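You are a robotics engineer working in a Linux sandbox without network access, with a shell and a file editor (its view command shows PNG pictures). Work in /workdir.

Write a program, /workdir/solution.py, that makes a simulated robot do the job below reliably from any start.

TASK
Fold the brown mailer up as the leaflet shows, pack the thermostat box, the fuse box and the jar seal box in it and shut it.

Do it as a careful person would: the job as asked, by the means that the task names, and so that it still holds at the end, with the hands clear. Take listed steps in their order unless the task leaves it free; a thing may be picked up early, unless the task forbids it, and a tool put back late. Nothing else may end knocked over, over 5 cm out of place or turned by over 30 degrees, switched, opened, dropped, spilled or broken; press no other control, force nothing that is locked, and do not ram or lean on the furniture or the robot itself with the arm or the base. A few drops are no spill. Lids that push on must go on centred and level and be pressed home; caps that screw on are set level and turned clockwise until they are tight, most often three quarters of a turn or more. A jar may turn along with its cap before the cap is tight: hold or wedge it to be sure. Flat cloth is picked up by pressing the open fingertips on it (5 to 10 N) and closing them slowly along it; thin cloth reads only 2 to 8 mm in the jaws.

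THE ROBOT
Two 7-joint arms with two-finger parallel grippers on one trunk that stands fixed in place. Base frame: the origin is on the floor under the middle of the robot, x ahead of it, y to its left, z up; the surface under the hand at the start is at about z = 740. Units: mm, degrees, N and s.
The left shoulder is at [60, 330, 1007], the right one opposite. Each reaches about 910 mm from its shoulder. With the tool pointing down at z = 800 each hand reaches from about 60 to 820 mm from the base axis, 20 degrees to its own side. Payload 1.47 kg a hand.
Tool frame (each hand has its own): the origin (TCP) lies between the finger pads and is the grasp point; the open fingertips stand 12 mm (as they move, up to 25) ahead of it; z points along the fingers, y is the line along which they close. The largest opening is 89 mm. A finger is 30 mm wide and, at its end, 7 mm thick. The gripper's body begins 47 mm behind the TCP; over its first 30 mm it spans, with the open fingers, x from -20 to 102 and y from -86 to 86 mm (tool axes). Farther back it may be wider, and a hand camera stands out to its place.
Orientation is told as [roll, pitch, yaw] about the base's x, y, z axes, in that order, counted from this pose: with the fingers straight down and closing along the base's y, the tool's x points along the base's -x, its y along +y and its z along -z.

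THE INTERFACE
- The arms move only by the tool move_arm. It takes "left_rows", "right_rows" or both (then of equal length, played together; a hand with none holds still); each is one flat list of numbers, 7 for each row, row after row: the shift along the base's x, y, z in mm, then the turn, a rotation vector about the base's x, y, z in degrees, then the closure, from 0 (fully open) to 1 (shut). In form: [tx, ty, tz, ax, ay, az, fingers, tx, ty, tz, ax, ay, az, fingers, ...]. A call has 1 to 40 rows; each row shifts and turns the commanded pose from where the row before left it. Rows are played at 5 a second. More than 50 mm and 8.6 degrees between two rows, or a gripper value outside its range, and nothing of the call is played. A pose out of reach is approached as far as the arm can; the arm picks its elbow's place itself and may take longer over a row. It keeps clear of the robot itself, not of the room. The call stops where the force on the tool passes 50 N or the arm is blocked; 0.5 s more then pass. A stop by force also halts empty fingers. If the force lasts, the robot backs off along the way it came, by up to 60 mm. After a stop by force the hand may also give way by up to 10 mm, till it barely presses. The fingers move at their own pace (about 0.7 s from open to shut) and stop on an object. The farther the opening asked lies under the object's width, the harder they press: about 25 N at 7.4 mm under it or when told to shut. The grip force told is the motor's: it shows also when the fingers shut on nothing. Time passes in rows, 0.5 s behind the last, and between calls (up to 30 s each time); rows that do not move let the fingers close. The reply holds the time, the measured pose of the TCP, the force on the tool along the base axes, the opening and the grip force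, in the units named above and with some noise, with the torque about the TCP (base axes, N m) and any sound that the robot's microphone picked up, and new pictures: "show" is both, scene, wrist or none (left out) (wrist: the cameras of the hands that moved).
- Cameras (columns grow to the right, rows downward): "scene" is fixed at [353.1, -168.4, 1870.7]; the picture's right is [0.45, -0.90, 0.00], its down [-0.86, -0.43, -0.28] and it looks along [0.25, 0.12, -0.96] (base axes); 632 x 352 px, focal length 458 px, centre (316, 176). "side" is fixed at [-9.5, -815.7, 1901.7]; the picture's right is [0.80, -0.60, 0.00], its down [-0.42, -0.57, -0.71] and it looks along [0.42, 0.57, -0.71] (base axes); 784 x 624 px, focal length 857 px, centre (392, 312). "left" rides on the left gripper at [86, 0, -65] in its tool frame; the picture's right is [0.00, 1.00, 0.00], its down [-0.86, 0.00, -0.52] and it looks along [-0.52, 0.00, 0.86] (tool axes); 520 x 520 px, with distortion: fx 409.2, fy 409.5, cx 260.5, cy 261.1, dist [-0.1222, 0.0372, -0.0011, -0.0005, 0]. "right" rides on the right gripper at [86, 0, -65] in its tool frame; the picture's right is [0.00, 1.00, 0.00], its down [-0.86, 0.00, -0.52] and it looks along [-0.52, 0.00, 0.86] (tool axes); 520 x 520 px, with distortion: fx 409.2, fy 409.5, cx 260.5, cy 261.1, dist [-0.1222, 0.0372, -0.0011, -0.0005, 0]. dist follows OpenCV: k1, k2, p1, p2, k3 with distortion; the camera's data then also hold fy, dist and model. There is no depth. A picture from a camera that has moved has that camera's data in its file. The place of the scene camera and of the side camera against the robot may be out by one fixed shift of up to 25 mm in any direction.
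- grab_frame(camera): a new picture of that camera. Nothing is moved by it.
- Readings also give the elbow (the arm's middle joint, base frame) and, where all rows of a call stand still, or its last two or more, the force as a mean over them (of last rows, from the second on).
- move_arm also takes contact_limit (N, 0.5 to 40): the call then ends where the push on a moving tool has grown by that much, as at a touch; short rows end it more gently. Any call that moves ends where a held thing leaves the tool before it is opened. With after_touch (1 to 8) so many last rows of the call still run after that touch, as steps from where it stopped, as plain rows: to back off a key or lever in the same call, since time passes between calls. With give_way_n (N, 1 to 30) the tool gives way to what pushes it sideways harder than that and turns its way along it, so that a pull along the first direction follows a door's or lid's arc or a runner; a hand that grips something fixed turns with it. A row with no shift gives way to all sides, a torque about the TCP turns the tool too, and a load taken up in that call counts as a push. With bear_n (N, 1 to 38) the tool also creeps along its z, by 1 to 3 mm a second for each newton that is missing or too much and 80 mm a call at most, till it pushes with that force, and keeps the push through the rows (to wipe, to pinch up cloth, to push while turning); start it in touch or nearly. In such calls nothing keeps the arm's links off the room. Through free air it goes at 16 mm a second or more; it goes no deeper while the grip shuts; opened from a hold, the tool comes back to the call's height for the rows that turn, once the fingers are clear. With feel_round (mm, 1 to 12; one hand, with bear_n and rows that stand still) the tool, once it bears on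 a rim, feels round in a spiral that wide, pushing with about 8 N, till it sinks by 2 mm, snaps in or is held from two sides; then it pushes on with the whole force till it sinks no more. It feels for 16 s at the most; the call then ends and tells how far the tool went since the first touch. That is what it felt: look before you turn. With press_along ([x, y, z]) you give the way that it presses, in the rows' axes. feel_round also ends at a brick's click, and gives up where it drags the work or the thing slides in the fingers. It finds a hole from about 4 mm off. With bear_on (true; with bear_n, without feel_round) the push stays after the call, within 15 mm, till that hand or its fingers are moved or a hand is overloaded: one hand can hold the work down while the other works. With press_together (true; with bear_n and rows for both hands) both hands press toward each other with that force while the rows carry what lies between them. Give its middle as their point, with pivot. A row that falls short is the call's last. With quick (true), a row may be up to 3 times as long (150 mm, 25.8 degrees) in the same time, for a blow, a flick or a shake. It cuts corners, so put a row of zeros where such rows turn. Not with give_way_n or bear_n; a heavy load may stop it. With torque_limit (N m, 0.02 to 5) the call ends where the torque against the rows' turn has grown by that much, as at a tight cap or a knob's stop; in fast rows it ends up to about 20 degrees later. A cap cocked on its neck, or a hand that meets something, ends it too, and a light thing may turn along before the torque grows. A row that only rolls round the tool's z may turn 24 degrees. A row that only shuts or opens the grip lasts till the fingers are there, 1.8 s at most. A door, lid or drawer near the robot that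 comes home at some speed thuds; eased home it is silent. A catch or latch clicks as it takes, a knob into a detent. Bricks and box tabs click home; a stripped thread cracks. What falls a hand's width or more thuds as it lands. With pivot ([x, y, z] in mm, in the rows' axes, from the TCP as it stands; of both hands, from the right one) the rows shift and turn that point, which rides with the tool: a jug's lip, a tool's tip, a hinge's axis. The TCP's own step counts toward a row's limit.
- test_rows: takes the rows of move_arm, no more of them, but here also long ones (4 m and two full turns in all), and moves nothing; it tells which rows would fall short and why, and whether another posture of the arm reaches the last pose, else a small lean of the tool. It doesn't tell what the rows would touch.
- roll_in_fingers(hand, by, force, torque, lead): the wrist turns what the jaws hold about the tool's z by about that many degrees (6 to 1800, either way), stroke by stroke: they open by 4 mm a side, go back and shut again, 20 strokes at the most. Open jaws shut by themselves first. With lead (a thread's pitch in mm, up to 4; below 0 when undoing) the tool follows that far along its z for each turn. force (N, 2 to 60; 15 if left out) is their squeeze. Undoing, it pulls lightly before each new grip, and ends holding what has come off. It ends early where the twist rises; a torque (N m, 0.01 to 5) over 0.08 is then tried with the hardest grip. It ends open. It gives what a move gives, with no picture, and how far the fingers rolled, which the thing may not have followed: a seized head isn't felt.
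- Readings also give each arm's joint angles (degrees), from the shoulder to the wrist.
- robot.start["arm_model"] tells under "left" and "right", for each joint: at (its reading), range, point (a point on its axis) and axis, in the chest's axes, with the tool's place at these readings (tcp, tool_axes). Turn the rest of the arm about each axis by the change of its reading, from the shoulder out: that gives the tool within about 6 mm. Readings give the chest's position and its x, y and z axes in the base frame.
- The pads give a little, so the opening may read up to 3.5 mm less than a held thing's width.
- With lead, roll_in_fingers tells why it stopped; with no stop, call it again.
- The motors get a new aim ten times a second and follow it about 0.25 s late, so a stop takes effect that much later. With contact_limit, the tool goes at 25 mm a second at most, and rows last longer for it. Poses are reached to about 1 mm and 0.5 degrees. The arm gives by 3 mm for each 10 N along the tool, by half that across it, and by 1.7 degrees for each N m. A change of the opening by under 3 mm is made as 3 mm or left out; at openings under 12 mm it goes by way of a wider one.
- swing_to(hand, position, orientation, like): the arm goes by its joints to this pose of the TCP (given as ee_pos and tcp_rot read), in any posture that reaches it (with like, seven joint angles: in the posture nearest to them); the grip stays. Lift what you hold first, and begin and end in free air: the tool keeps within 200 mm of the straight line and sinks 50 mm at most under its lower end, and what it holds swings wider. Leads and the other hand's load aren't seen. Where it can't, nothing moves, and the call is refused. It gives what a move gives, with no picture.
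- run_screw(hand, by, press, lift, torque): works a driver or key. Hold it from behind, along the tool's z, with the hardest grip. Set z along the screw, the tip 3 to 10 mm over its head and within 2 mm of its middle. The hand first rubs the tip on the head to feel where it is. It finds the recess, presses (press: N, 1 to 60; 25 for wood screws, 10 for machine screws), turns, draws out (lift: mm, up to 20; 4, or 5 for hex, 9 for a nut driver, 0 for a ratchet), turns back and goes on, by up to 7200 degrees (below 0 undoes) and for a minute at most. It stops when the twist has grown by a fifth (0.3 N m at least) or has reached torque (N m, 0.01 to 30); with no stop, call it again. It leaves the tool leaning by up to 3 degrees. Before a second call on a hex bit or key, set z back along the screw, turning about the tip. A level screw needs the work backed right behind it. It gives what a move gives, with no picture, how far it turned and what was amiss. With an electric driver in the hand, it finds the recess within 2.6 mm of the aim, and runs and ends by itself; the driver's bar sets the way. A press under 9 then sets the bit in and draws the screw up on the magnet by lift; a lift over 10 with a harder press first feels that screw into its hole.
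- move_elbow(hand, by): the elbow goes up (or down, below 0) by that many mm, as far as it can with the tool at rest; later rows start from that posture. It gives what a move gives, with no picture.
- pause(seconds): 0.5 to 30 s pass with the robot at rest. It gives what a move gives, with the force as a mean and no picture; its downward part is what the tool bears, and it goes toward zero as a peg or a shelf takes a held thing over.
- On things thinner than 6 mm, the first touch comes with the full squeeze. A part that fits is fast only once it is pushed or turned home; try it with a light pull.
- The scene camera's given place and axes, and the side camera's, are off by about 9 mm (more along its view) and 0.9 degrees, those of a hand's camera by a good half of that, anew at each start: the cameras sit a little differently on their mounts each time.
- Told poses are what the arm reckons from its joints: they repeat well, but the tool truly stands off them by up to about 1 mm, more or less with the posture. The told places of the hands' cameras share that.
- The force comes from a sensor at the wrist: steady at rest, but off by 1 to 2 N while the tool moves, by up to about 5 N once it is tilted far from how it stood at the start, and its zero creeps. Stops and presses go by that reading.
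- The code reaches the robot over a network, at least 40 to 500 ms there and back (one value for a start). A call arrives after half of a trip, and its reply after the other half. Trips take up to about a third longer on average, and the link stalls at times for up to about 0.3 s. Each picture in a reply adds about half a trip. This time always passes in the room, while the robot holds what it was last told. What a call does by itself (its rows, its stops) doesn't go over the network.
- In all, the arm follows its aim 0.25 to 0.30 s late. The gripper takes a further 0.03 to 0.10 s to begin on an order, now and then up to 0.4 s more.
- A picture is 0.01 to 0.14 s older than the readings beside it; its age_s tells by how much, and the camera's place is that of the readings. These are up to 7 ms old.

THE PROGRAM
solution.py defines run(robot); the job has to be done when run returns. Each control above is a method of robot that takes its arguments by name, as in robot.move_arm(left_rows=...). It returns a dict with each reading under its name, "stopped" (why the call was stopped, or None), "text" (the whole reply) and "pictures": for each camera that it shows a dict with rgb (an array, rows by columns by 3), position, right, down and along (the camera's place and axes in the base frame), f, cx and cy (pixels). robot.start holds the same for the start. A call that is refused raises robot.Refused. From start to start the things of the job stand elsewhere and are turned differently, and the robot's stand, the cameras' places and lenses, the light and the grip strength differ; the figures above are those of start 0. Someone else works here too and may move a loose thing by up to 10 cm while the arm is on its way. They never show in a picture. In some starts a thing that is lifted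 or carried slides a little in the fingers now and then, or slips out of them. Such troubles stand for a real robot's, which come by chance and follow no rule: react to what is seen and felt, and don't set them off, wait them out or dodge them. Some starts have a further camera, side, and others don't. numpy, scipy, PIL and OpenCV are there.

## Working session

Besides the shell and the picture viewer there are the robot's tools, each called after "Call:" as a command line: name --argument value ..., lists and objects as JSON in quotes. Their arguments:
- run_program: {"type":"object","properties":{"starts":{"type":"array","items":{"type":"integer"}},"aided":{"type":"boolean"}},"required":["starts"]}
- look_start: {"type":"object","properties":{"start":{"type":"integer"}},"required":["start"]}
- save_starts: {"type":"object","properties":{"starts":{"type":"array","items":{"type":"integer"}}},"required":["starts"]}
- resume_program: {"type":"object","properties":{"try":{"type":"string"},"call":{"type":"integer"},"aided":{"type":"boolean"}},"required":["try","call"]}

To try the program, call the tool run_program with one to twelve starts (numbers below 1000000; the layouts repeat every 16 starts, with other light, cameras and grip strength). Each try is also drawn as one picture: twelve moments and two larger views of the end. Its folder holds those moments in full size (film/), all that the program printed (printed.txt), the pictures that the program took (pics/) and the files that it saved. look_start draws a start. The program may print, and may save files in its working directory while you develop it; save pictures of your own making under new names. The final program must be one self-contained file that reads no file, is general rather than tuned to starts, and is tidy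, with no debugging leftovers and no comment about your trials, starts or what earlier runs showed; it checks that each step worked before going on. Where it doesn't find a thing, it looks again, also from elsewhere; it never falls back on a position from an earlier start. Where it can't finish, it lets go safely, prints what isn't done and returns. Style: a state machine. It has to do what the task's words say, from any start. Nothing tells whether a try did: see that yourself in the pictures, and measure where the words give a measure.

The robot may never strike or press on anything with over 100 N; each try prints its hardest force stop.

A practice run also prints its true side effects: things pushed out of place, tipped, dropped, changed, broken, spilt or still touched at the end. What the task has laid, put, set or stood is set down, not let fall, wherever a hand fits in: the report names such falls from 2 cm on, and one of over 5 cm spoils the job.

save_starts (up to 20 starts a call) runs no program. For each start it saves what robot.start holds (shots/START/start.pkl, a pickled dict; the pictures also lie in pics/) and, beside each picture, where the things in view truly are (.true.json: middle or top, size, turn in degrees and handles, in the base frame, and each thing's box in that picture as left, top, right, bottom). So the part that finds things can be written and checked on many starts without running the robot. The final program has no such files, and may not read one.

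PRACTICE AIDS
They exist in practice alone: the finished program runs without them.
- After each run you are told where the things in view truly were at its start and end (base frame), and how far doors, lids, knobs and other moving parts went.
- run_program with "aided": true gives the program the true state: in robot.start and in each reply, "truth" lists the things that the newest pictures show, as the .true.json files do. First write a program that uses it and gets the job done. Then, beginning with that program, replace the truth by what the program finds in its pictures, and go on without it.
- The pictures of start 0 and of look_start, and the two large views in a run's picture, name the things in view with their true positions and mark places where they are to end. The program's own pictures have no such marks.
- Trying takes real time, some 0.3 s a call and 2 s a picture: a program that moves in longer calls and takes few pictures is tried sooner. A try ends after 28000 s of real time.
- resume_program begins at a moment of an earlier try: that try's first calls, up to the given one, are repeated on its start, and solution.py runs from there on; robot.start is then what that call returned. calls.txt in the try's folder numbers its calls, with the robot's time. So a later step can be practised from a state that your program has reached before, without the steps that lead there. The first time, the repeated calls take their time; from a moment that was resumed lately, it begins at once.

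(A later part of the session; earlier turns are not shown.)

```bash
cd /workdir && cat src/g_lid.py; grep -n "" runs/105_start218/full.txt | tail -60 | cut -c1-220
```

```text
# ---------------------------------------------------------------------------------- the lid

def on_lid(fold, behind, lean, gap):
    """The pose with the rear finger's tip on the lid, so far behind the tuck flap's hinge."""
    point = panel_point('lid', {'back': 90, 'lid': fold}, 202.5 - behind, 0, -CARD / 2)
    return pad_on(point, upright(90, 180, lean), gap, -U)


class Closing(Moves):
    """Bend the lid's flaps and lead them into the tray."""

    def lid_folds(self, **others):
        return {'back': self.eyes.fold('back'), 'lid': self.eyes.fold('lid'), **others}

    def crease_tuck(self, hand):
        """Pinch the end of the tuck flap and roll it round its hinge."""
        def grip(fold, gap=0.0):
            folds = self.lid_folds(tuck=fold)
            axes = turn(W, hand.side * 72) @ upright(180 + 90 * hand.side, 0, 90)
            return Pose(panel_point('tuck', folds, 228, hand.side * 56), panel_pose('tuck', folds)[0] @ axes, gap)

        first = self.eyes.fold('tuck')
        hand.travel(drawn_back(grip(first, 46.0), 60), 190)
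        hand.move(grip(first, 46.0), step=12)
        self.pinch(hand, grip(first))
        hand.move(*[grip(fold) for fold in np.linspace(first, 125, 21)], hold=2)
        hand.move(*[grip(fold) for fold in np.arange(117, 70, -7.5)], hold=1)
        self.release(hand, 24.0, 95.0)
        self.eyes.state['tuck'] = 66.0

    def fold_wing(self, hand):
        """Sweep a wing round its hinge with the shut fingers, then squeeze it to the lid."""
        folds = self.lid_folds()
        axes = turn(V, 90 - folds['back'] - folds['lid']) @ upright(hand.side * 90, hand.side * 90, 75)

        def at(inward, outward, gap):
            return pad_on(panel_point('lid', folds, 161, hand.side * (81 + outward), inward), axes, gap, U)

        sweep = (-12, 34), (10, 30), (26, 19), (32, 3), (30, -12), (22, -26)
        hand.travel(at(-34, 85, 0.0), 130)
        hand.move(at(-34, 34, 0.0), step=15)
        hand.move(*[at(*place, 0.0) for place in sweep], step=7, hold=1)
        hand.move(at(30, 0, 0.0), at(28, 32, 0.0), at(28, 32, 56.0), step=12, hold=2)
        hand.move(at(30, 0, 56.0), at(28, -24, 56.0), step=7)
        hand.move(at(9, -24, 10.5), step=4, hold=3)
        self.note('wing squeezed', hand)  # DEV
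        hand.move(at(26, -24, 50.0), step=6, hold=1)
        hand.move(at(26, 8, 50.0), at(20, 70, 50.0), step=15)
        self.eyes.state['wing', hand.side] = 88.0

    def lead_lid_in(self, hand, holder):
        """Take the lid and the bent tuck flap between the fingertips and lead the flap in."""
        def wedge(lid):
            lean = min(lid, np.interp(lid, [steepest, 66], [min(steepest, 48), 22]))
            halves = np.radians([lid - lean, 53 - lid + lean])
            depth = 31 * np.cos(halves[1])
            gap = np.sum(depth * np.tan(halves) + CARD / 2 / np.cos(halves))
            return on_lid(lid, depth / np.cos(halves[0]), lean, gap)

        first = min(self.eyes.fold('lid') + self.eyes.fold('back') - 90, 58)
        steepest = max(first, 10)
        squeezed = on_lid(first, 27, min(first, 48), 14.0)
        wide = drawn_back(squeezed._replace(gap=54.0), -5)
        if first > 20:
            # With the lid half down, the push on the flap would slide the mailer away.
            holder.travel(Pose(vec(20, holder.side * 88, 82), upright(180, holder.side * 90, 45), 0.0), 100)
            self.pin(holder)
        self.approach(hand, drawn_back(wide, 68), 230)
        hand.tare()
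        hand.move(wide, step=6, hold=2)
        self.note('tuck entered', hand)  # DEV
        require(np.linalg.norm(hand.force) > 0.8, 'the tuck flap was not felt')
        hand.move(squeezed, step=4, hold=3)
        self.note('tuck squeezed', hand)  # DEV
        require(hand.opening < 22, 'the tuck flap does not fold')
        hand.move(on_lid(first, 24, min(first, 48), 30.0), wedge(first), step=4, hold=2)
        hand.move(*[wedge(lid) for lid in np.linspace(first, 66, 25)[1:]], hold=1)
        self.note('66', hand, True)  # DEV
        if first > 20:
            holder.lift_off(vec(0, holder.side * 90, 60))
        hand.move(*[on_lid(67, 40, lean, gap) for lean, gap in ((16, 46), (8, 54), (0, 64))], hold=1)
        hand.move(*[on_lid(67 + 23 * k, 40, -14 * k, 64.0) for k in np.linspace(0, 1, 9)], step=5, hold=1)
        self.note('led in', hand, True)  # DEV
        # An open finger is too weak to press the lid home: the other joins it while it holds the lid down.
        hand.move(*[on_lid(90, 40, -14, gap) for gap in np.linspace(64, 16, 7)], on_lid(90, 40, -8, 0.0),
                  on_lid(90, 40, 0, 0.0), step=4, hold=2)
        self.note('fingers shut', hand, True)  # DEV
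        hand.bear(-W, 22.0, hold=6)
        self.note('borne', hand, True)  # DEV
        hand.lift_off(85 * W)
        self.eyes.state.update({'lid': 88.0, 'tuck': 90.0})

    def press_lid(self, hand):
        """Press the lid home with the shut fingers, and feel that it goes all the way down."""
        self.approach(hand, Pose(vec(-28, 0, 132), upright(90), 0.0), 132)
        hand.tare()
        require(hand.touch(-84 * W, 5.0, step=3.0), 'the lid is not under the fingers')
        hand.bear(-W, 18.0, hold=6)
        self.note('lid pressed', hand, True)  # DEV
        height = hand.measured.tip[2]
        hand.lift_off(60 * W)
        require(height < 62.5, 'the lid does not go down')
        self.eyes.state.update({'lid': 90.0, 'tuck': 90.0})
89:    see p62 sl [567.5 123.1   3.2] err  0.95 
90:over t=681 #292 r [ 2.   5.5 82.2] F [0.  0.2 0.2] gap 27.6 
91:down t=689 #294 r [ 2.8  5.6 11.9] F [0.1 0.3 0.9] gap 27.6 
92:STATE pack t=695 #297 
93:    spot jar seal box p64 [646.8 -84.1 750.1  14.1] 1.00 None
94:    refine jar seal box p65 [648.9 -84.2 750.1  14.2] 1.00 None
95:gripped t=716 #305 r [  69.8 -212.3   17.4] F [-0.1  0.   0.3] gap 43.7 
96:    see p66 sl [568.  124.3   3.2] err  0.93 
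97:over t=726 #311 r [  3.  -41.   81.8] F [-0.2 -0.1 -0.1] gap 43.2 
98:down t=734 #313 r [  3.3 -40.2  12.7] F [0.1 0.4 0.9] gap 43.2 
99:STATE tuck t=740 #316 
100:    see p68 sl [567.4 120.3   3.3] err  0.95 
101:pinch t=754 #322 l [-6.5 89.1 43.9] F [-0.1  0.2  0. ] gap 9.6 
102:    SWING right t=766 [ -13.7   -8.7    1.2  135.5   72.8   70.9 -122.5] -> [ -13.2   -8.6    0.6  135.4   72.7   71.  -122.7] [ 0.1 -0.1  0. ] None
103:    see p70 sr [568.5 118.9   3.2] err  0.96 
104:pinch t=781 #331 r [ 47.6 -56.5 180.4] F [ 0.2 -2.2  2.9] gap 2.9 
105:    see p72 sr [568.5 119.1   3.4] err  0.96 TK=63
106:STATE right_wing t=797 #338 
107:    see p74 sr [568.6 119.2   3.4] err  0.96 
108:wing squeezed t=817 #346 r [ 46.  -56.6 114.3] F [ 0.2 -1.1  2.9] gap 11.3 
109:    see p76 sr [568.4 118.5   3.4] err  0.97 wR=90
110:STATE left_wing t=824 #351 
111:    see p78 sr [568.3 118.9   3.6] err  0.98 
112:pinch t=841 #360 r [ -5.8 -90.1  45.2] F [0.6 0.5 0.5] gap 9.6 
113:    SWING left t=852 [ -13.7   27.1  -35.9   93.1   62.   113.4 -134.6] -> [ -16.2   26.5  -32.6   93.    61.1  112.6 -134.2] [-0.1 -0.3  0.5] None
114:    see p80 sl [568.3 118.6   4.1] err  0.96 
115:wing squeezed t=873 #372 l [ 47.3  57.2 112.8] F [-1.4 -0.9 -1.3] gap 10.8 
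116:    see p82 sl [568.1 118.6   4.1] err  0.97 wL=91
117:STATE shut t=880 #377 
118:    SWING right t=892 [ 13.3 -33.8  -1.7 153.5 -17.   21.3  21.8] -> [ 12.9 -33.9  -1.3 153.5 -16.4  21.6  21.4] [ 0.  -0.2  0.3] None
119:    SWING right t=901 [ -14.1   -7.1    1.   134.    72.3   71.9 -122.7] -> [ -12.7   -7.2   -0.2  134.    72.2   71.7 -122.3] [0.1 0.2 0.1] None
120:    see p84 slr [568.1 118.3   3.6] err  0.90 
121:    see p87 sl [567.4 118.4   3.5] err  0.98 
122:tuck entered t=916 #395 l [ 45.7  -0.4 123.7] F [-1.3 -0.2  3.2] gap 54.5 
123:tuck squeezed t=919 #396 l [ 46.7  -0.  127.6] F [ 0.   0.1 -0.9] gap 15.6 
124:66 t=927 #398 l [-15.7  -1.2  78.6] F [-1.4 -0.   5.3] gap 37.2 
125:led in t=931 #400 l [-35.5  -0.3  71.5] F [2.  0.6 5.1] gap 65.3 
126:fingers shut t=936 #401 l [-4.9 -1.2 64.7] F [-0.5 -0.5  6.7] gap 0.0 
127:borne t=938 #402 l [-4.  -1.1 63. ] F [-7.1  3.1 23.5] gap 0.0 
128:    see p89 sl [557.2 116.5   2.9] err  0.68 
129:    see p91 sl [558.2 117.9   3. ] err  0.63 
130:    see p93 sl [558.5 116.4   2.9] err  0.75 
131:lid pressed t=967 #418 l [-26.   -0.6  63.9] F [-5.   3.5 17.8] gap 0.0 
132:shut: the lid does not go down
133:STATE shut t=989 #425 
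134:    see p95 slr [562.2 116.8   3.3] err  0.95 TK=67 LID=53
135:    see p98 slr [562.1 116.8   3.4] err  0.95 
136:pin t=1024 #441 r [ 21.2 -87.1  62.8] F [-1.  -0.3 21.4] gap 0.0 
137:    see p101 sl [561.8 118.3   3.2] err  0.97 
138:tuck entered t=1036 #447 l [-5.8 -0.3 93.7] F [-1.2  0.4  0.3] gap 54.7 
139:tuck squeezed t=1038 #448 l [-8.5 -0.2 96. ] F [ 1.5 -0.9 -0.7] gap 15.6 
140:66 t=1047 #450 l [-15.5  -1.   75.1] F [-1.8  0.5  2.2] gap 38.4 
141:led in t=1053 #453 l [-35.3  -0.8  70.7] F [1.9 0.2 4.4] gap 65.3 
142:fingers shut t=1058 #454 l [-5.2 -0.8 60.8] F [ 1.7 -0.3  2.1] gap 0.0 
143:borne t=1060 #455 l [-4.5 -1.3 57.8] F [-7.3  4.3 24.2] gap 0.0 
144:    see p103 sl [563.9 115.8   3. ] err  0.97 
145:lid pressed t=1077 #464 l [-26.3  -1.2  56.9] F [-4.6  2.8 18.4] gap 0.0 
146:    SWING left t=1088 [ -13.5   26.9  -35.7   93.3   61.9  113.4 -135. ] -> [ -15.9   26.3  -32.6   93.2   60.9  112.5 -134.4] [0.4 0.5 0.2] None
147:    see p105 slr [566.1 115.1   3.1] err  0.94 TK=93 LID=85
148:The mailer is folded, packed and shut.
```

```bash
cd /workdir && for d in runs/092_* runs/105_*; do echo "== $d"; grep -E "^(90|back) t=|^back pressed|B=|touched|pressed t|nudge t" $d/full.txt | grep -v lid | cut -c1-100 | awk '{printf "%s | ", $0} END {print ""}' | sed -E 's/t=[0-9]+ #[0-9]+ //g; s/ +/ /g; s/see p[0-9]+ s[lr]+ \[[^]]*\] err [0-9.]+//g' | cut -c1-900; done 2>/dev/null | tail -18
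```

```text
== runs/092_start205
90 l [46.6 95.5 85.4] F [ 0.7 -0.1 0.5] gap 3.2 | back l [-17.5 91.7 55.7] F [-1.4 1.1 15.4] gap 3.2 | back l [-20. 91.6 52.5] F [-1.8 1.6 16.9] gap 3.2 | back l [-21.1 91.2 49.3] F [-2.3 1. 18.1] gap 3.2 | back l [-22. 90.9 46.9] F [-1.4 0.2 19.4] gap 3.5 | back l [-23. 90.3 43.4] F [-0.1 0.7 19.2] gap 3.5 | back l [-25.3 90. 38.1] F [ 0.4 -0.6 16.5] gap 4.0 | back l [-26.8 90. 34.5] F [ 1.1 -1.1 17. ] gap 4.0 | back pressed l [-26.8 90. 34.5] F [ 1.1 -1.1 17. ] gap 4.0 |  B=94 wL=-19 |  eRB=-35 |  eRB=85 |  eLB=-34 |  eLB=85 | nudge l [ 41.5 55.4 110.5] F [2.6 1.3 1.5] gap 0.0 | touched l [-3. 86.6 69.3] F [-0.5 -0.2 0.9] gap 0.0 ['heard: click'] | pressed l [-3. 85.6 67.4] F [-5.8 1.4 24.4] gap 0.0 | touched r [ -3.1 -86.2 69.3] F [-0.7 -0.1 1.1] gap 0.0 ['heard: click'] | pressed r [ -0.9 -84. 65.3] F [-8.5 -2.2 25.9] gap 0.0 | 
== runs/105_start208
90 l [46.4 93.5 85.8] F [-0.9 -2.7 0.8] gap 3.2 | back l [-19.9 88.3 54.2] F [-1.9 -3.9 13.1] gap 3.2 | back l [-21.7 87.8 50.8] F [-2.2 -3.6 14.1] gap 3.2 | back l [-23.3 87.4 47.8] F [-1.7 -3.8 15.9] gap 3.5 | back l [-24.5 87.3 44.7] F [-1. -5. 17.] gap 4.5 | back l [-25.4 87.4 42.6] F [-0.2 -4.2 17.6] gap 4.8 | back l [-27. 87.1 39. ] F [-0.2 -4.3 19.4] gap 5.5 | back l [-29.4 87. 33.8] F [ 0. -4.6 15.3] gap 5.5 | back pressed l [-29.4 87. 33.8] F [ 0. -4.6 15.3] gap 5.5 |  B=91 wL=-20 |  eRB=-30 |  eRB=85 |  eLB=-31 |  eLB=85 | nudge l [ 41.2 55.1 110.9] F [2.2 0.2 1.7] gap 0.0 | touched l [-4.3 87.4 69.3] F [-0.1 -0.5 0.7] gap 0.0 ['heard: click'] | pressed l [-3.3 86. 67.2] F [-4.6 0.1 26.2] gap 0.0 | touched r [ -3.1 -88.1 69.9] F [-0.2 -0. 0.8] gap 0.0 | pressed r [ -2. -86.2 68. ] F [-9.7 -3.4 25.8] gap 0.0 | 
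== runs/105_start211
90 l [47. 93.7 85.4] F [ 0.1 -2.6 -1.7] gap 3.1 | back l [-22.7 88. 55.1] F [-7.4 -1.5 13.7] gap 3.1 | back l [-24.4 88. 52.9] F [-8.9 -0.7 16.6] gap 3.1 | back l [-26.2 87.5 50.2] F [-9.5 0.2 19.2] gap 3.1 | back l [-27.7 87.7 47.9] F [-10.6 0.7 21.6] gap 3.1 | back l [-28.7 87.3 45.3] F [-10.8 1.1 24.3] gap 3.1 | back l [-29.9 87.3 42.7] F [-9.3 1.2 26. ] gap 3.1 | back l [-32. 87.3 38.6] F [-9.7 1.1 24.4] gap 3.1 | back l [-34.2 87.1 32.6] F [-8.7 -0.3 21.1] gap 3.1 | back pressed l [-34.2 87.1 32.6] F [-8.7 -0.3 21.1] gap 3.1 |  B=93 wL=-19 |  eRB=-34 |  eRB=85 |  eLB=-34 |  eLB=85 | nudge l [ 41.4 54.7 110.7] F [0.8 1.4 0. ] gap 0.0 | touched l [-4.1 86.4 69.4] F [-0.1 -0.2 0.9] gap 0.0 | pressed l [-3.4 84.9 67.5] F [-4.4 0.7 23.6] gap 0.0 | touched r [ -3.1 -87. 70.2] F [0.1 0.5 1. ] gap 0.0 ['heard: click'] | pressed r [ -0.8 -84.4 66.1] F [-8.7 -1.4 26.2] gap 0.0 | 
== runs/105_start212
90 l [46.8 94.5 85.3] F [-0.8 -2.5 -1. ] gap 3.1 | back l [-20.6 90.3 55. ] F [-4.2 -0.2 17.2] gap 3.1 | back l [-22.8 90.2 52. ] F [-5. -0.3 17.1] gap 3.1 | back l [-24. 90. 49.] F [-4.9 -0.2 19.3] gap 3.1 | back l [-25. 89.8 46.4] F [-4.8 0.8 20.9] gap 3.7 | back l [-26.1 89.3 43.6] F [-3.8 0.2 22.2] gap 3.7 | back l [-28.2 89.3 39.1] F [-3.7 -0.3 19.4] gap 3.7 | back l [-30. 89. 34.5] F [-2.7 -1.9 17.4] gap 3.7 | back pressed l [-30. 89. 34.5] F [-2.7 -1.9 17.4] gap 3.7 |  B=93 wL=-16 |  eRB=-35 |  eRB=85 |  eLB=-34 |  eLB=85 | nudge l [ 41.7 56.4 110.1] F [2.7 1. 2.2] gap 0.0 | touched l [-3.2 87.4 69.5] F [ 0.1 -0. -0.1] gap 0.0 ['heard: click'] | pressed l [-1.7 84.7 65.4] F [-2.3 -0.1 25.5] gap 0.0 | touched r [ -3.2 -88. 69.7] F [ 0.1 -0. 0.4] gap 0.0 | pressed r [ -1.9 -86. 67.9] F [-10. -3. 25.7] gap 0.0 | 
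== runs/105_start214
90 l [47.8 94.1 86.2] F [ 0.4 -1.8 3.9] gap 3.3 | back l [-20.4 88.3 54.6] F [-3.3 -1.8 17.3] gap 3.3 | back l [-22.2 88.2 51.7] F [-5.5 -0.2 18.4] gap 3.3 | back l [-23.8 87.9 48.8] F [-4.4 -1.3 20.2] gap 3.3 | back l [-25.1 87.9 46. ] F [-4.3 -1.2 21.7] gap 3.5 | back l [-26.1 87.6 42.9] F [-2.9 -1.7 21.7] gap 3.5 | back l [-28. 87.4 38.4] F [-3.6 -1.5 19.5] gap 3.5 | back l [-29.5 87.1 34.1] F [-3.6 -1.6 19.7] gap 3.5 | back pressed l [-29.5 87.1 34.1] F [-3.6 -1.6 19.7] gap 3.5 |  B=95 wL=-18 |  eRB=-33 |  eRB=85 |  eLB=-35 |  eLB=85 | nudge l [ 41.6 55.5 110.3] F [ 1.2 -0.1 1.5] gap 0.0 | touched l [-4.5 86.8 69.6] F [-0.2 0.3 0.8] gap 0.0 ['heard: click'] | pressed l [-3.7 85.3 67.3] F [-4.5 1.4 26.4] gap 0.0 | touched r [ -4.1 -85.6 69.5] F [-0.4 0.1 1.1] gap 0.0 ['heard: click'] | pressed r [ -3. -81.6 55.9] F [-11.1 -0.1 26.4] gap 0.0 | 
== runs/105_start215
90 l [46.1 94.1 85.4] F [-0.6 -2.8 -1. ] gap 3.2 | back l [-20.4 89.1 54. ] F [-3.8 -2.2 15.1] gap 3.2 | back l [-22.7 89. 51.2] F [-4.3 -1.8 16.2] gap 3.2 | back l [-23.6 88.7 47.7] F [-3.5 -1.9 17.7] gap 3.5 | back l [-24.8 88.4 45.1] F [-2.2 -3.1 19.2] gap 3.5 | back l [-25.9 88.1 42.5] F [-1.9 -2.8 20.9] gap 3.5 | back l [-27.6 88. 38.8] F [-2.6 -2.7 19.4] gap 4.0 | back l [-29.9 87.9 33.6] F [-2.1 -3.2 17.1] gap 4.0 | back pressed l [-29.9 87.9 33.6] F [-2.1 -3.2 17.1] gap 4.0 |  B=93 wL=-16 |  eRB=-33 |  eRB=85 |  eLB=-33 |  eLB=85 | nudge l [ 41.5 55.4 110.2] F [ 2. -0.1 2.6] gap 0.0 | touched l [-3.6 88. 69.5] F [-0. -0.1 1.3] gap 0.0 ['heard: click'] | pressed l [-3. 86.3 67.5] F [-4.6 1.4 27.7] gap 0.0 | touched r [ -4. -87.5 69.5] F [ 0.1 -0.2 0.5] gap 0.0 | pressed r [ -2.3 -85.6 67.4] F [-10.1 -3.2 25.7] gap 0.0 | 
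== runs/105_start216
90 l [47.2 95.2 84.9] F [-0. -0.9 -0.4] gap 6.7 | back l [-21.1 89. 51.7] F [-2.9 -2.7 9.8] gap 4.1 | back l [-22.9 88.8 49. ] F [-4.8 -2.1 13.8] gap 4.1 | back l [-24.4 88.5 46.9] F [-6. -1.9 16.5] gap 4.1 | back l [-26.1 88.5 44.7] F [-5.9 -0.9 18.8] gap 4.3 | back l [-27.8 88.3 42.1] F [-6.9 -0.2 23.2] gap 4.3 | back l [-27.5 88.6 41.5] F [-3.6 -0.3 28.4] gap 6.0 | back l [-28. 88.3 40.6] F [-3.4 0.6 33.3] gap 6.0 | back pressed l [-28. 88.3 40.6] F [-3.4 0.6 33.3] gap 6.0 |  B=88 wL=-22 |  eRB=-13 |  eRB=85 |  eLB=-14 |  eLB=85 | nudge l [ 41. 55. 110.9] F [ 1.9 -0.2 1.6] gap 0.0 | touched l [-4.1 86.5 70.8] F [-0.2 -0.3 1.1] gap 0.0 | pressed l [-3.6 82.3 69.1] F [-5.5 -2.8 25.6] gap 0.0 | nudge l [ 42.5 55.7 111.6] F [3. 0.4 1.4] gap 0.0 | touched l [-4.3 87.2 71.6] F [-0.2 0.3 1.3] gap 0.0 | pressed l [-4.2 81.7 69.6] F [-5.6 -3. 25.4] gap 0.0 | nudge l [ 42.1 56.2 111.8] F [3.3 1
== runs/105_start217
90 l [46.9 94.7 85.1] F [ 0.5 -1.6 0.9] gap 5.6 | back l [-19.3 89.8 51.5] F [-0.9 -2.8 8.9] gap 4.8 | back l [-21. 89.4 49.2] F [-1.5 -2.6 12.5] gap 4.8 | back l [-22.9 89.2 46.4] F [-2.1 -2.1 14.6] gap 5.6 | back l [-24.5 89.3 44.4] F [-3.1 -1.2 19.1] gap 5.6 | back l [-26. 89.3 41.9] F [-3.6 -0.5 22.1] gap 6.0 | back l [-25.7 89.6 41.5] F [-2.5 0.9 29.1] gap 8.1 | back l [-26.6 89.4 40.2] F [-1.8 1.2 34.6] gap 8.1 | back pressed l [-26.6 89.4 40.2] F [-1.8 1.2 34.6] gap 8.1 |  B=87 wL=-18 |  eRB=-15 |  eRB=85 |  eLB=-17 |  eLB=84 | nudge l [ 41.5 55.1 110.6] F [2.1 0.1 3.6] gap 0.0 | touched l [-3.4 87.3 69.5] F [ 0.1 -0.4 0.2] gap 0.0 ['heard: click'] | pressed l [-3.2 85.5 67.4] F [-4.4 0.5 25.1] gap 0.0 | touched r [ -3.8 -87.8 69.6] F [ 0.4 -0.2 0.6] gap 0.0 | pressed r [ -1.8 -86.3 67.5] F [-10.7 -3.9 27.5] gap 0.0 | 
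== runs/105_start218
90 l [46. 94.6 85. ] F [-1.7 -1.1 -1.1] gap 3.1 | back l [-20.4 89.9 55.1] F [-3.5 -0.4 18.1] gap 3.1 | back l [-22.4 89.8 52.1] F [-4.1 -0.6 18.5] gap 3.1 | back l [-24.2 89.5 49.2] F [-3.6 0.1 20.1] gap 3.1 | back l [-25.5 89.5 46.7] F [-2.8 0.4 22.3] gap 3.1 | back l [-27. 89.2 42.8] F [-3.6 0.8 21.4] gap 3.6 | back l [-29.5 89. 37.2] F [-2.9 -1.4 16.4] gap 3.6 | back pressed l [-29.5 89. 37.2] F [-2.9 -1.4 16.4] gap 3.6 |  B=92 wL=-20 |  eRB=-32 |  eRB=85 |  eLB=-32 |  eLB=84 | nudge l [ 41.6 55.5 111.1] F [ 2.6 -0.3 2.1] gap 0.0 | touched l [-3.9 87.5 69.6] F [-0. 0.3 0.8] gap 0.0 | pressed l [-3.8 85.9 67.3] F [-5.6 0.9 26.8] gap 0.0 | touched r [ -4.6 -87.4 69.5] F [0.3 0.2 0.7] gap 0.0 ['heard: click'] | pressed r [ -2.7 -85.4 67.3] F [-9.1 -1.9 25.1] gap 0.0 | 
```

```bash
cd /workdir && cat src/b_hands.py
```

```text
# ---------------------------------------------------------------------------------- the hands

FULL_GAP = 88.7
FINGER_END = 6.5
SWING_HEIGHT = 275.0
Pose = namedtuple('Pose', 'tip axes gap')
Pose.__doc__ = """The middle between the fingertips, the tool's axes and the opening."""


def tip_ahead(gap):
    """How far the fingertips stand ahead of the TCP at an opening."""
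    return np.sqrt(55.0 ** 2 - (gap / 2 - 8.6) ** 2) - 30.0


def gripper_blocks(gap):
    """The ranges along the tool's axes of blocks that hold body, camera, fingers and their links."""
    half, tip = gap / 2, tip_ahead(gap)
    blocks = [((-58, 38), (-56, 56), (-150, -45)), ((0, 112), (-22, 22), (-110, -60))]
    for s in (LEFT, RIGHT):
        blocks += [((-17, 17), (s * (half - 2), s * (half + 15)), (tip - 48, tip + 2)),
                   ((-20, 20), (s * (half + 5), s * (half + 46)), (tip - 85, tip - 38))]
    return np.sort(blocks, axis=2)


def meets(pose, points):
    """Whether the gripper at a pose would touch any of the points."""
    local = (points - pose.tip) @ pose.axes + vec(0, 0, tip_ahead(pose.gap))
    return any(((local > block[:, 0] - 3) & (local < block[:, 1] + 3)).all(1).any()
               for block in gripper_blocks(pose.gap))


def pad_on(point, axes, gap, push, depth=0.0):
    """The pose with the pad that faces along push on the point, that deep behind its tip."""
    facing = axes[:, 1] * np.sign(axes[:, 1] @ push)
    return Pose(point + facing * gap / 2 + axes[:, 2] * depth, axes, gap)


def back_on(point, axes, push, depth=0.0):
    """The pose of the shut fingers with the back of one on the point, that deep behind its tip."""
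    facing = axes[:, 1] * np.sign(axes[:, 1] @ push)
    return Pose(point - facing * FINGER_END + axes[:, 2] * depth, axes, 0.0)


def shifted(pose, by):
    return pose._replace(tip=pose.tip + by)


def turned(pose, axis, angle, about=(0.0, 0.0, 0.0)):
    spin = turn(axis, angle)
    return Pose(spin @ (pose.tip - about) + about, spin @ pose.axes, pose.gap)


def drawn_back(pose, by):
    return shifted(pose, -by * pose.axes[:, 2])


class Linkage:
    """An arm's joints, as the robot's own model tells them."""

    def __init__(self, start, name):
        self.model = {key: np.array(value, float) for key, value in start['arm_model'][name].items()}
        self.chest = np.array(start['chest axes'], float).T, np.array(start['chest position'], float)

    def tool(self, joints):
        """The TCP and the tool's axes in the base frame at these joint angles."""
        model, (axes, shift) = self.model, self.chest
        for point, axis, change in zip(model['point'], model['axis'], joints - model['at']):
            spin = turn(axis, change)
            axes, shift = axes @ spin, shift + axes @ (point - spin @ point)
        return axes @ model['tcp'] + shift, axes @ model['tool_axes'].T

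    def natural(self, tcp, axes, bearing):
        """Joint angles for a pose, with the elbow up and the wrist bent its usual way."""
        def misfit(joints):
            place, its_axes = self.tool(joints)
            return np.r_[place - tcp, 200 * (its_axes - axes).ravel(), 0.2 * (joints[:3] - (bearing, 15, 0))]

        low, high = self.model['range'].T.copy()
        low[5] = 0.0
        fits = [optimize.least_squares(misfit, [bearing, 15, 0, 110, 0, 60, roll], bounds=(low, high), max_nfev=40)
                for roll in (-120, 0, 120)]
        return min(fits, key=lambda fit: fit.cost).x


class Rig:
    """The robot, its latest reply and the frame in which poses are told."""

    def __init__(self, robot):
        self.robot = robot
        self.reply = robot.start
        self.frame = Frame(0, 0, TABLE, 0)
        self.left = Hand(self, 'left', LEFT)
        self.right = Hand(self, 'right', RIGHT)
        self.clicked = False
        self.sounds = []  # DEV

    def play(self, rows, **options):
        """Play rows for one hand or both. Returns why they ended early, or None, and in which row."""
        count = len(next(iter(rows.values())))
        for first in range(0, count, 40):
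            flat = {hand.name + '_rows': [float(x) for row in its[first:first + 40] for x in row]
                    for hand, its in rows.items()}
            self.reply = self.robot.move_arm(**flat, **options)
            text = self.reply['text']
            self.clicked |= bool(re.search(r'^heard.*click', text, re.MULTILINE))
            self.sounds += [line for line in text.split('\n') if line.startswith('heard')]  # DEV
            ended = self.reply['stopped'] or ('out of reach' if 'out of reach' in text else None)
            if ended:
                for hand in rows:
                    hand.take_measured_pose()
                row = re.search(r'row (\d+)', ended)
                return ended, first + (int(row.group(1)) if row else 1)
        return None, count


class Hand:
    """One arm. It keeps the commanded pose, from which the rows of the next move start."""

    def __init__(self, rig, name, side):
        self.rig, self.name, self.side = rig, name, side
        self.shoulder = vec(60, side * 330, 1007)
        self.linkage = Linkage(rig.robot.start, name)
        self.take_measured_pose()
        self.gap = self.opening if self.opening > 4 else 0.0
        self.zero = np.zeros(3)
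        self.holds = 0

    def reading(self, what):
        return np.array(self.rig.reply[f'{self.name}_{what}'], float)

    def measured_axes(self):
        return Rotation.from_euler('xyz', self.reading('tcp_rot'), True).as_matrix() @ FINGERS_DOWN

    def take_measured_pose(self):
        self.tcp, self.axes = self.reading('ee_pos'), self.measured_axes()

    def in_frame(self, tcp, axes):
        frame = self.rig.frame
        tip = frame.from_base(tcp + tip_ahead(self.gap) * axes[:, 2])
        return Pose(tip, frame.axes.T @ axes, self.gap)

    @property
    def pose(self):
        return self.in_frame(self.tcp, self.axes)

    @property
    def measured(self):
        return self.in_frame(self.reading('ee_pos'), self.measured_axes())

    @property
    def opening(self):
        return float(min(self.reading('finger_gap'), FULL_GAP))

    @property
    def force(self):
        """The force on the tool, counted from the last call of tare."""
        return (self.reading('wrist_force') - self.zero) @ self.rig.frame.axes

    def solids(self):
        """Convex solids in the base frame that hold the arm and its gripper."""
        tcp, axes = self.reading('ee_pos'), self.measured_axes()
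        solids = [tcp + np.array(list(itertools.product(*block))) @ axes.T for block in gripper_blocks(self.opening)]
        ball = np.array([unit(way) for way in itertools.product((-1, 0, 1), repeat=3) if any(way)])
        joints = [self.shoulder, self.reading('elbow'), tcp - 250 * axes[:, 2], tcp - 150 * axes[:, 2]]
        for a, b, radius in zip(joints, joints[1:], (65, 82, 56)):
            solids += [centre + radius * ball for centre in np.linspace(a, b, 7)]
        return solids

    def tare(self):
        self.wait(0.4)
        self.zero = self.reading('wrist_force')

    def rows(self, poses, step, hold=0, spin_step=8.0):
        """Rows that lead through the poses, and how many of them each pose took."""
        frame, rows, taken = self.rig.frame, [], []
        for pose in poses:
            axes = frame.axes @ pose.axes
            tcp = frame.to_base(pose.tip) - tip_ahead(pose.gap) * axes[:, 2]
            shift = tcp - self.tcp
            spin = Rotation.from_matrix(axes @ self.axes.T).as_rotvec(degrees=True)
            n = int(np.ceil(max(np.linalg.norm(shift) / step, np.linalg.norm(spin) / spin_step,
                                abs(pose.gap - self.gap) / 22.0, 1) - 1e-6))
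            gaps = np.linspace(self.gap, pose.gap, n + 1)[1:]
            if pose.gap == 0:
                # The gripper leaves small changes out: it shuts with its full force after a long one only.
                gaps[:-1] = np.maximum(gaps[:-1], min(self.gap, 9.0))
            for gap in gaps:
                rows.append([*shift / n, *spin / n, np.clip(1 - gap / FULL_GAP, 0, 1)])
            taken.append(n)
            self.tcp, self.axes, self.gap = tcp, axes, pose.gap
        rows += [[0] * 6 + [np.clip(1 - self.gap / FULL_GAP, 0, 1)]] * hold
        return rows, taken

    def try_move(self, *poses, step=45.0, hold=0, **options):
        """Go through the poses. Returns why the move ended early, or None.

        The robot also stops when a flap that only brushed the jaws leaves them: that is no reason.
        """
        for _ in range(4):
            rows, taken = self.rows(poses, step, hold)
            ended, played = self.rig.play({self: rows}, **options)
            if self.holds or 'left the tool' not in (ended or ''):
                break
            poses = poses[min(np.searchsorted(np.cumsum(taken), played), len(poses) - 1):]
        return ended

    def move(self, *poses, **options):
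        ended = self.try_move(*poses, **options)
        if ended:
            raise StepFailed(f'the {self.name} hand stopped: {ended}')

    def shift(self, by, **options):
        self.move(shifted(self.pose, by), **options)

    def lift_off(self, by):
        """Leave a pressed place."""
        self.shift(by, hold=1)
        self.take_measured_pose()

    def wait(self, seconds, **options):
        self.move(hold=int(np.ceil(seconds * 5)), **options)

    def set_gap(self, gap):
        self.move(self.pose._replace(gap=gap), hold=2)

    def touch(self, way, force=3.0, step=1.5):
        """Feel along a way. Returns whether something was met."""
        ended = self.try_move(shifted(self.pose, way), step=step, contact_limit=force)
        if ended == 'out of reach':
            raise StepFailed(f'the {self.name} hand cannot reach')
        return ended is not None

    def bear(self, way, force, *poses, **options):
        """Press along a way with a force, while going through the poses if there are any."""
        way = self.rig.frame.axes @ unit(way)
        self.move(*poses, bear_n=force, press_along=[float(x) for x in way], **options)
        give = force * (0.15 + 0.15 * (way @ self.axes[:, 2]) ** 2)
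        self.tcp = self.tcp + way * (way @ (self.reading('ee_pos') - self.tcp) + give)

    def lean_and_roll(self, pose):
        """A pose's lean as a rotation vector, and its roll from where the wrist has its stop."""
        frame = self.rig.frame
        back = -pose.axes[:, 2]
        across = np.cross(W, back)
        lean = across / max(np.linalg.norm(across), 1e-9) * np.arccos(np.clip(back[2], -1, 1))
        level = Rotation.from_rotvec(-lean).as_matrix() @ pose.axes
        wrist = pose.tip + 250 * back - frame.from_base(self.shoulder)
        return lean, azimuth(wrist) + (azimuth(-level[:, 0]) - azimuth(wrist)) % 360

    def way_to(self, goal, height):
        """Poses that lead to the goal over the given height, the wrist rolling the way it can."""
        start = self.pose
        a = vec(*start.tip[:2], max(height, start.tip[2]))
        b = vec(*goal.tip[:2], max(height, goal.tip[2]))
        (lean_a, roll_a), (lean_b, roll_b) = self.lean_and_roll(start), self.lean_and_roll(goal)
        last_joint = self.side * self.reading('joint angles')[6]
        if abs(last_joint) > 140:
            by_joint = self.bearing(start) + 180 + last_joint
            roll_a = by_joint + wrap(roll_a - by_joint)
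        roll_b += 360 * np.round((self.bearing(start) - self.bearing(goal)
                                  + wrap(self.bearing(goal) - self.bearing(start))) / 360)
        count = int(np.ceil(max(np.linalg.norm(b - a) / 38, 1,
                                (abs(roll_b - roll_a) + np.degrees(np.linalg.norm(lean_b - lean_a))) / 7.8)))
        poses = [start._replace(tip=a)]
        for k in np.linspace(0, 1, count + 1)[1:]:
            lean = Rotation.from_rotvec(lean_a + k * (lean_b - lean_a)).as_matrix()
            poses.append(Pose(a + k * (b - a), lean @ upright(roll_a + k * (roll_b - roll_a)),
                              start.gap + k * (goal.gap - start.gap)))
        return poses + [goal]

    def bearing(self, pose):
        """The azimuth of the wrist as seen from the shoulder."""
        return azimuth(pose.tip - 250 * pose.axes[:, 2] - self.rig.frame.from_base(self.shoulder))

    def travel(self, goal, height=0.0):
        """Go to a pose in free air, and make up for what is left between it and the hand."""
        self.move(*self.way_to(goal, height), hold=2)
        self.take_measured_pose()
        if np.linalg.norm(self.pose.tip - goal.tip) > 1.0:
            self.move(goal, hold=1)

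    def wander(self, goal, height):
        """Go toward a pose that need not be met, as far as the arm reaches."""
        if np.linalg.norm(self.pose.tip - goal.tip) < 10 and np.allclose(self.pose.axes, goal.axes, atol=0.1):
            return
        ended = self.try_move(*self.way_to(goal, height), hold=2)
        if ended not in (None, 'out of reach'):
            raise StepFailed(f'the {self.name} hand stopped: {ended}')
        self.take_measured_pose()

    def unwind(self):
        """Undo a wound-up shoulder or a flipped wrist by a swing. Returns whether there was need."""
        joints, robot = self.reading('joint angles'), self.rig.robot
        if abs(joints[0] - self.bearing(self.pose) - self.rig.frame.heading) < 60 > abs(joints[2]) and joints[5] > 0:
            return False
        u, v, w = self.pose.tip
        if np.hypot(u, v) < 260 and w < SWING_HEIGHT:
            self.try_move(shifted(self.pose, vec(-20, self.side * 130, SWING_HEIGHT - w)), hold=1)
            self.take_measured_pose()
        like = self.linkage.natural(self.tcp, self.axes, wrap(self.bearing(self.pose) + self.rig.frame.heading))
        try:
            self.rig.reply = robot.swing_to(hand=self.name, position=self.reading('ee_pos').tolist(),
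                                            orientation=self.reading('tcp_rot').tolist(), like=like.tolist())
        except robot.Refused as refusal:
            print(f'the {self.name} arm keeps its posture: {refusal}')
        self.take_measured_pose()
        return True

    def visit(self, goal, height):
        """Wander to a pose well off the mailer, and leave it in the arm's natural posture."""
        if self.reading('joint angles')[5] < 0:
            self.unwind()
        self.wander(goal, height)
        if self.unwind():
            self.wander(goal, height)

    def reaches(self, poses):
        """Whether the arm could go through the poses."""
        state = self.tcp, self.axes, self.gap
        rows, _ = self.rows(poses[:-2][::int(np.ceil(len(poses) / 18))] + poses[-2:], 400.0, spin_step=90.0)
        self.tcp, self.axes, self.gap = state
        reply = self.rig.robot.test_rows(**{self.name + '_rows': [float(x) for row in rows for x in row]})
        return 'every row is in reach' in reply['text']
```

```bash
cd /workdir && for s in 216 217 215; do echo == $s; sed -n '/STATE back_wall/,/^90 t/p' runs/105_start$s/full.txt | cut -c1-150; done; ls runs/105_start216 runs/105_start216/pics | head -30; grep -n "" runs/105_start216/calls.txt | sed -n '75,110p' | cut -c1-160
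```

```text
== 216
STATE back_wall t=136 #65 
    see p22 sl [561.4 209.5  20.3] err  0.93 
tilted t=151 #72 l [131.5 128.7  43.3] F [ 0.1 -0.1  0.5] gap 49.9 
level t=155 #74 r [-49.2 -29.9  31.5] F [ 0.8 -3.1 -1.2] gap 3.1 
pinch t=159 #76 l [131.7  89.3  10.8] F [-1.1 -3.1  0.4] gap 3.1 
pin t=182 #87 r [   1.1 -184.6   12.1] F [ 0.3 -0.5 23. ] gap 0.0 
90 t=187 #88 l [47.2 95.2 84.9] F [-0.  -0.9 -0.4] gap 6.7 
== 217
STATE back_wall t=135 #66 
    SWING left t=144 [  -6.2    9.3  -60.   117.4   52.4  108.9 -140.6] -> [  -9.2    8.9  -56.8  117.3   52.   108.7 -140.2] [-0.2  0.   0.3] None
    see p22 sl [518.8 204.3  20.1] err  0.96 
tilted t=154 #76 l [132.7 129.2  43.5] F [-0.4  0.3  0.1] gap 50.1 
level t=158 #78 r [-48.6 -31.   31. ] F [-0.1 -1.5  0. ] gap 3.2 
pinch t=162 #80 l [131.4  89.7  10.9] F [-1.4 -2.   0.1] gap 3.2 
pin t=184 #91 r [   1.4 -185.4   11.1] F [ 0.5  0.  21.1] gap 0.0 
90 t=190 #92 l [46.9 94.7 85.1] F [ 0.5 -1.6  0.9] gap 5.6 
== 215
STATE back_wall t=175 #82 
    see p26 sl [556.4 204.8  19.9] err  0.96 
tilted t=190 #89 l [132.3 129.1  43.5] F [-0.1 -0.2  0. ] gap 49.6 
level t=195 #91 r [-49.7 -30.3  32.5] F [ 0.3 -1.6  0.3] gap 3.2 
pinch t=199 #93 l [131.   89.4  11.4] F [-0.9 -3.1  0.1] gap 3.2 
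pin t=225 #105 r [   1.4 -185.4   11.7] F [ 0.8  0.1 21.1] gap 0.0 
90 t=230 #106 l [46.1 94.1 85.4] F [-0.6 -2.8 -1. ] gap 3.2 
runs/105_start216:
calls.txt
film
film.png
full.txt
log.pkl
pics
printed.txt
solution.py

runs/105_start216/pics:
000_left.json
000_left.png
000_right.json
000_right.png
000_scene.json
000_scene.png
000_side.json
000_side.png
001_scene.json
001_scene.png
003_left.json
003_left.png
006_left.json
006_left.png
008_left.json
008_left.png
012_right.json
012_right.png
015_right.json
75:75 157.4 s move_arm
76:76 159.1 s move_arm
77:77 160.7 s move_arm
78:78 162.4 s move_arm
79:79 164.6 s move_arm
80:80 171.5 s move_arm
81:81 172.6 s move_arm
82:82 175.0 s move_arm
83:83 176.5 s move_arm
84:84 178.0 s move_arm
85:85 179.4 s move_arm
86:86 180.3 s move_arm
87:87 181.8 s move_arm
88:88 187.3 s move_arm
89:89 191.8 s move_arm
90:90 193.4 s move_arm
91:91 195.1 s move_arm
92:92 196.8 s move_arm
93:93 198.5 s move_arm
94:94 200.1 s move_arm
95:95 201.8 s move_arm
96:96 206.1 s move_arm
97:97 207.9 s move_arm
98:98 209.2 s move_arm
99:99 212.9 s move_arm
100:100 214.4 s move_arm
101:101 217.8 s swing_to
102:102 220.1 s move_arm
103:103 223.4 s move_arm
104:104 223.5 s grab_frame
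105:105 223.9 s grab_frame
106:106 224.1 s grab_frame
107:107 232.3 s move_arm
108:108 232.5 s grab_frame
109:109 232.7 s grab_frame
110:110 233.8 s move_arm
```

```bash
cd /workdir && cat dev/harness.py; cat dev/exp.py
```

```text
# ================================================================= DEV ONLY
import pickle
VERBOSE=False
np.set_printoptions(precision=1, suppress=True, linewidth=220)
SHORT={'front wall':'F','back wall':'B','right front ear':'eRF','left front ear':'eLF','right back ear':'eRB','left back ear':'eLB','right outer wall':'RO','right wall top':'RT','right inner wall':'RI','left outer wall':'LO','left wall top':'LT','left inner wall':'LI','lid':'LID','tuck flap':'TK','right lid wing':'wR','left lid wing':'wL'}
KEY={'TK':'tuck','F':'front','B':'back','LID':'lid','eRF':('front ear',-1),'eLF':('front ear',1),'eRB':('back ear',-1),'eLB':('back ear',1),'RO':('outer',-1),'RT':('top',-1),'RI':('inner',-1),'LO':('outer',1),'LT':('top',1),'LI':('inner',1),'wR':('wing',-1),'wL':('wing',1)}
class Spy:
    def __init__(s,robot): s.r=robot; s.T={}; s.fresh={}; s.calls=0; s.pics=0; s.log=[]; s.take(robot.start)
    def __getattr__(s,k): return getattr(s.r,k)
    def take(s,r):
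        for t in r.get('truth') or []: s.T[t['name']]=s.fresh[t['name']]=t
    def grab_frame(s,camera):
        r=s.r.grab_frame(camera=camera); s.take(r); s.pics+=1; s.calls+=1; return r
    def swing_to(s,**k):
        s.calls+=1; r=s.r.swing_to(**k); h=k['hand']; print('    SWING',h,f"t={r['time_s']:.0f}",np.array(k['like']),'->',np.array(r[h+'_joint angles']),np.array(r[h+'_ee_pos'])-k['position'],r['stopped'])
        s.log.append(('move',s.calls,h,r[h+'_joint angles'],r[h+'_elbow'],r[h+'_ee_pos'],0)); return r
    def test_rows(s,**k):
        s.calls+=1; return s.r.test_rows(**k)
    def move_arm(s,**k):
        s.fresh={}; s.calls+=1; r=s.r.move_arm(**k)
        s.log+=[('move',s.calls,n,r[n+'_joint angles'],r[n+'_elbow'],r[n+'_ee_pos'],len(k[n+'_rows'])//7) for n in('left','right') if n+'_rows' in k]
        if 'out of reach' in r['text']:
            h=[n for n in('left','right') if n+'_rows' in k][0]
            print(f'    REACH #{s.calls}',*[l[:260] for l in r['text'].split('\n') if 'reach' in l],np.array(r[h+'_ee_pos']),np.array(r[h+'_joint angles']))
        return r
    def folds(s): return {SHORT[n[13:]]:t['now'] for n,t in s.fresh.items() if n[13:] in SHORT and 'now' in t}
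def _note(self,tag,hand=None,show=False):
    r=self.rig.reply; snd=self.rig.sounds[self.heard:]; self.heard=len(self.rig.sounds); spy=self.rig.robot
    if tag.startswith('STATE'): spy.log.append(('state',tag[6:],spy.calls,dict(self.eyes.state),dict(self.eyes.table),self.eyes.edge,self.eyes.board and tuple(self.eyes.board),{h.name:w for h,w in self.holding.items()},set(self.packed))); dump(spy)
    print(f"{tag} t={r['time_s']:.0f} #{spy.calls}",*([hand.name[0],hand.measured.tip,'F',hand.force,'gap',hand.opening] if hand else []),snd or '')
    if show and spy.T:
        [spy.grab_frame(c) for c in (show if isinstance(show,tuple) else ('scene',))]; m=spy.fresh.get('brown mailer')
        print('      true',m and (m['centre'],m['yaw']+90),' '.join(f'{k}={v:.0f}' for k,v in sorted(spy.folds().items()) if abs(v)>2),{n[13:]:t['centre'][2]-740 for n,t in spy.fresh.items() if 'inner' in n} if tag=='tilted' else '')
Moves.note=_note; Moves.heard=0
def dump(spy): pickle.dump(spy.log,open('log.pkl','wb'))
_view,_follow,_spot,_refine,_calibrate=Eyes.view,Eyes.follow,Eyes.spot,Eyes.refine,Eyes.calibrate
def view(self,camera):
    v=_view(self,camera); v.index=self.rig.robot.pics; self.rig.robot.log.append(('view',v.index,camera,np.packbits(v.hidden))); return v
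def report(self,tag):
    spy=self.rig.robot; s=self.state; m=spy.fresh.get('brown mailer'); tf=spy.folds()
    place=np.array([s['x'],s['y'],s['heading']])
    err='' if not m else np.array([s['x']-m['centre'][0],s['y']-m['centre'][1],wrap(s['heading']-m['yaw']-90)])
    fo=' '.join(f"{k}={s.get(n,0):.0f}"+(f"/{tf[k]:.0f}" if k in tf and abs(tf[k]-s.get(n,0))>3.5 else '') for k,n in KEY.items() if (k in tf and abs(tf[k]-s.get(n,0))>3.5) or (n in self.asked))
    print('   ',tag,place,'err',err,f'{self.share:.2f}',fo)
def follow(self,sights,unsure=()):
    f=self.rig.frame; spy=self.rig.robot; self.asked={n for g in unsure for n in g[0]}
    spy.log.append(('follow',[v.index for v,_ in sights],{**self.state,'x':f.origin[0],'y':f.origin[1],'heading':f.heading},unsure,dict(spy.fresh),dict(self.table)))
    ok=_follow(self,sights,unsure); report(self,f"{'see' if ok else 'LOST'} p{sights[0][0].index} "+''.join(v.camera[0] for v,_ in sights)); return ok
def calibrate(self,views):
    _calibrate(self,views); self.share=0; self.asked={}; report(self,'calib'); print('    edge',round(self.edge,1),self.board and np.array([*self.board.middle[:2],*self.board[1:]]))
def item(f):
    def g(self,name,*a):
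        b=f(self,name,*a); t=self.rig.robot.fresh.get(name)
        self.rig.robot.log.append((f.__name__,name,a[-1].index,dict(a[0]) if len(a)>1 else dict(self.state),t,dict(self.table)))
        print('   ',f.__name__,name,f'p{a[-1].index}',b and np.array([b[k] for k in('x','y','z','heading')]),f'{self.share:.2f}',b and t and np.array([b['x']-t['centre'][0],b['y']-t['centre'][1],wrap(b['heading']-t['yaw'],180)])); return b
    return g
Eyes.view,Eyes.follow,Eyes.spot,Eyes.refine,Eyes.calibrate=view,follow,item(_spot),item(_refine),calibrate
def run(robot):
    spy=Spy(robot); job=Job(spy); state='survey'
    if RESUME:
        _,state,spy.calls,job.eyes.state,job.eyes.table,job.eyes.edge,board,holding,job.packed=pickle.loads(RESUME)
        job.eyes.board=board and Patch(*board); job.eyes.keep(job.eyes.state); job.holding={getattr(job,h):w for h,w in holding.items()}
        for h in job.holding: h.gap=0.; h.take_measured_pose()
    import io,contextlib,traceback
    out=io.StringIO()
    try:
        with contextlib.redirect_stdout(out): job.run(state)
    except Exception: out.write('CRASH '+traceback.format_exc()[-900:])
    dump(spy); open('full.txt','w').write(out.getvalue())
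    lines=out.getvalue().split('\n')
    print('\n'.join(l[:200] for l in lines if l and (VERBOSE or re.match(r'[a-z ]+: |Not done|The mailer|CRASH|  File|\w+Error|    (REACH|LOST)',l))))

VERBOSE=True
Job.right_ears=lambda s:'done'
_run=Job.run
def run2(self,state):
    _run(self,'back_wall')
Job.run=run2
```

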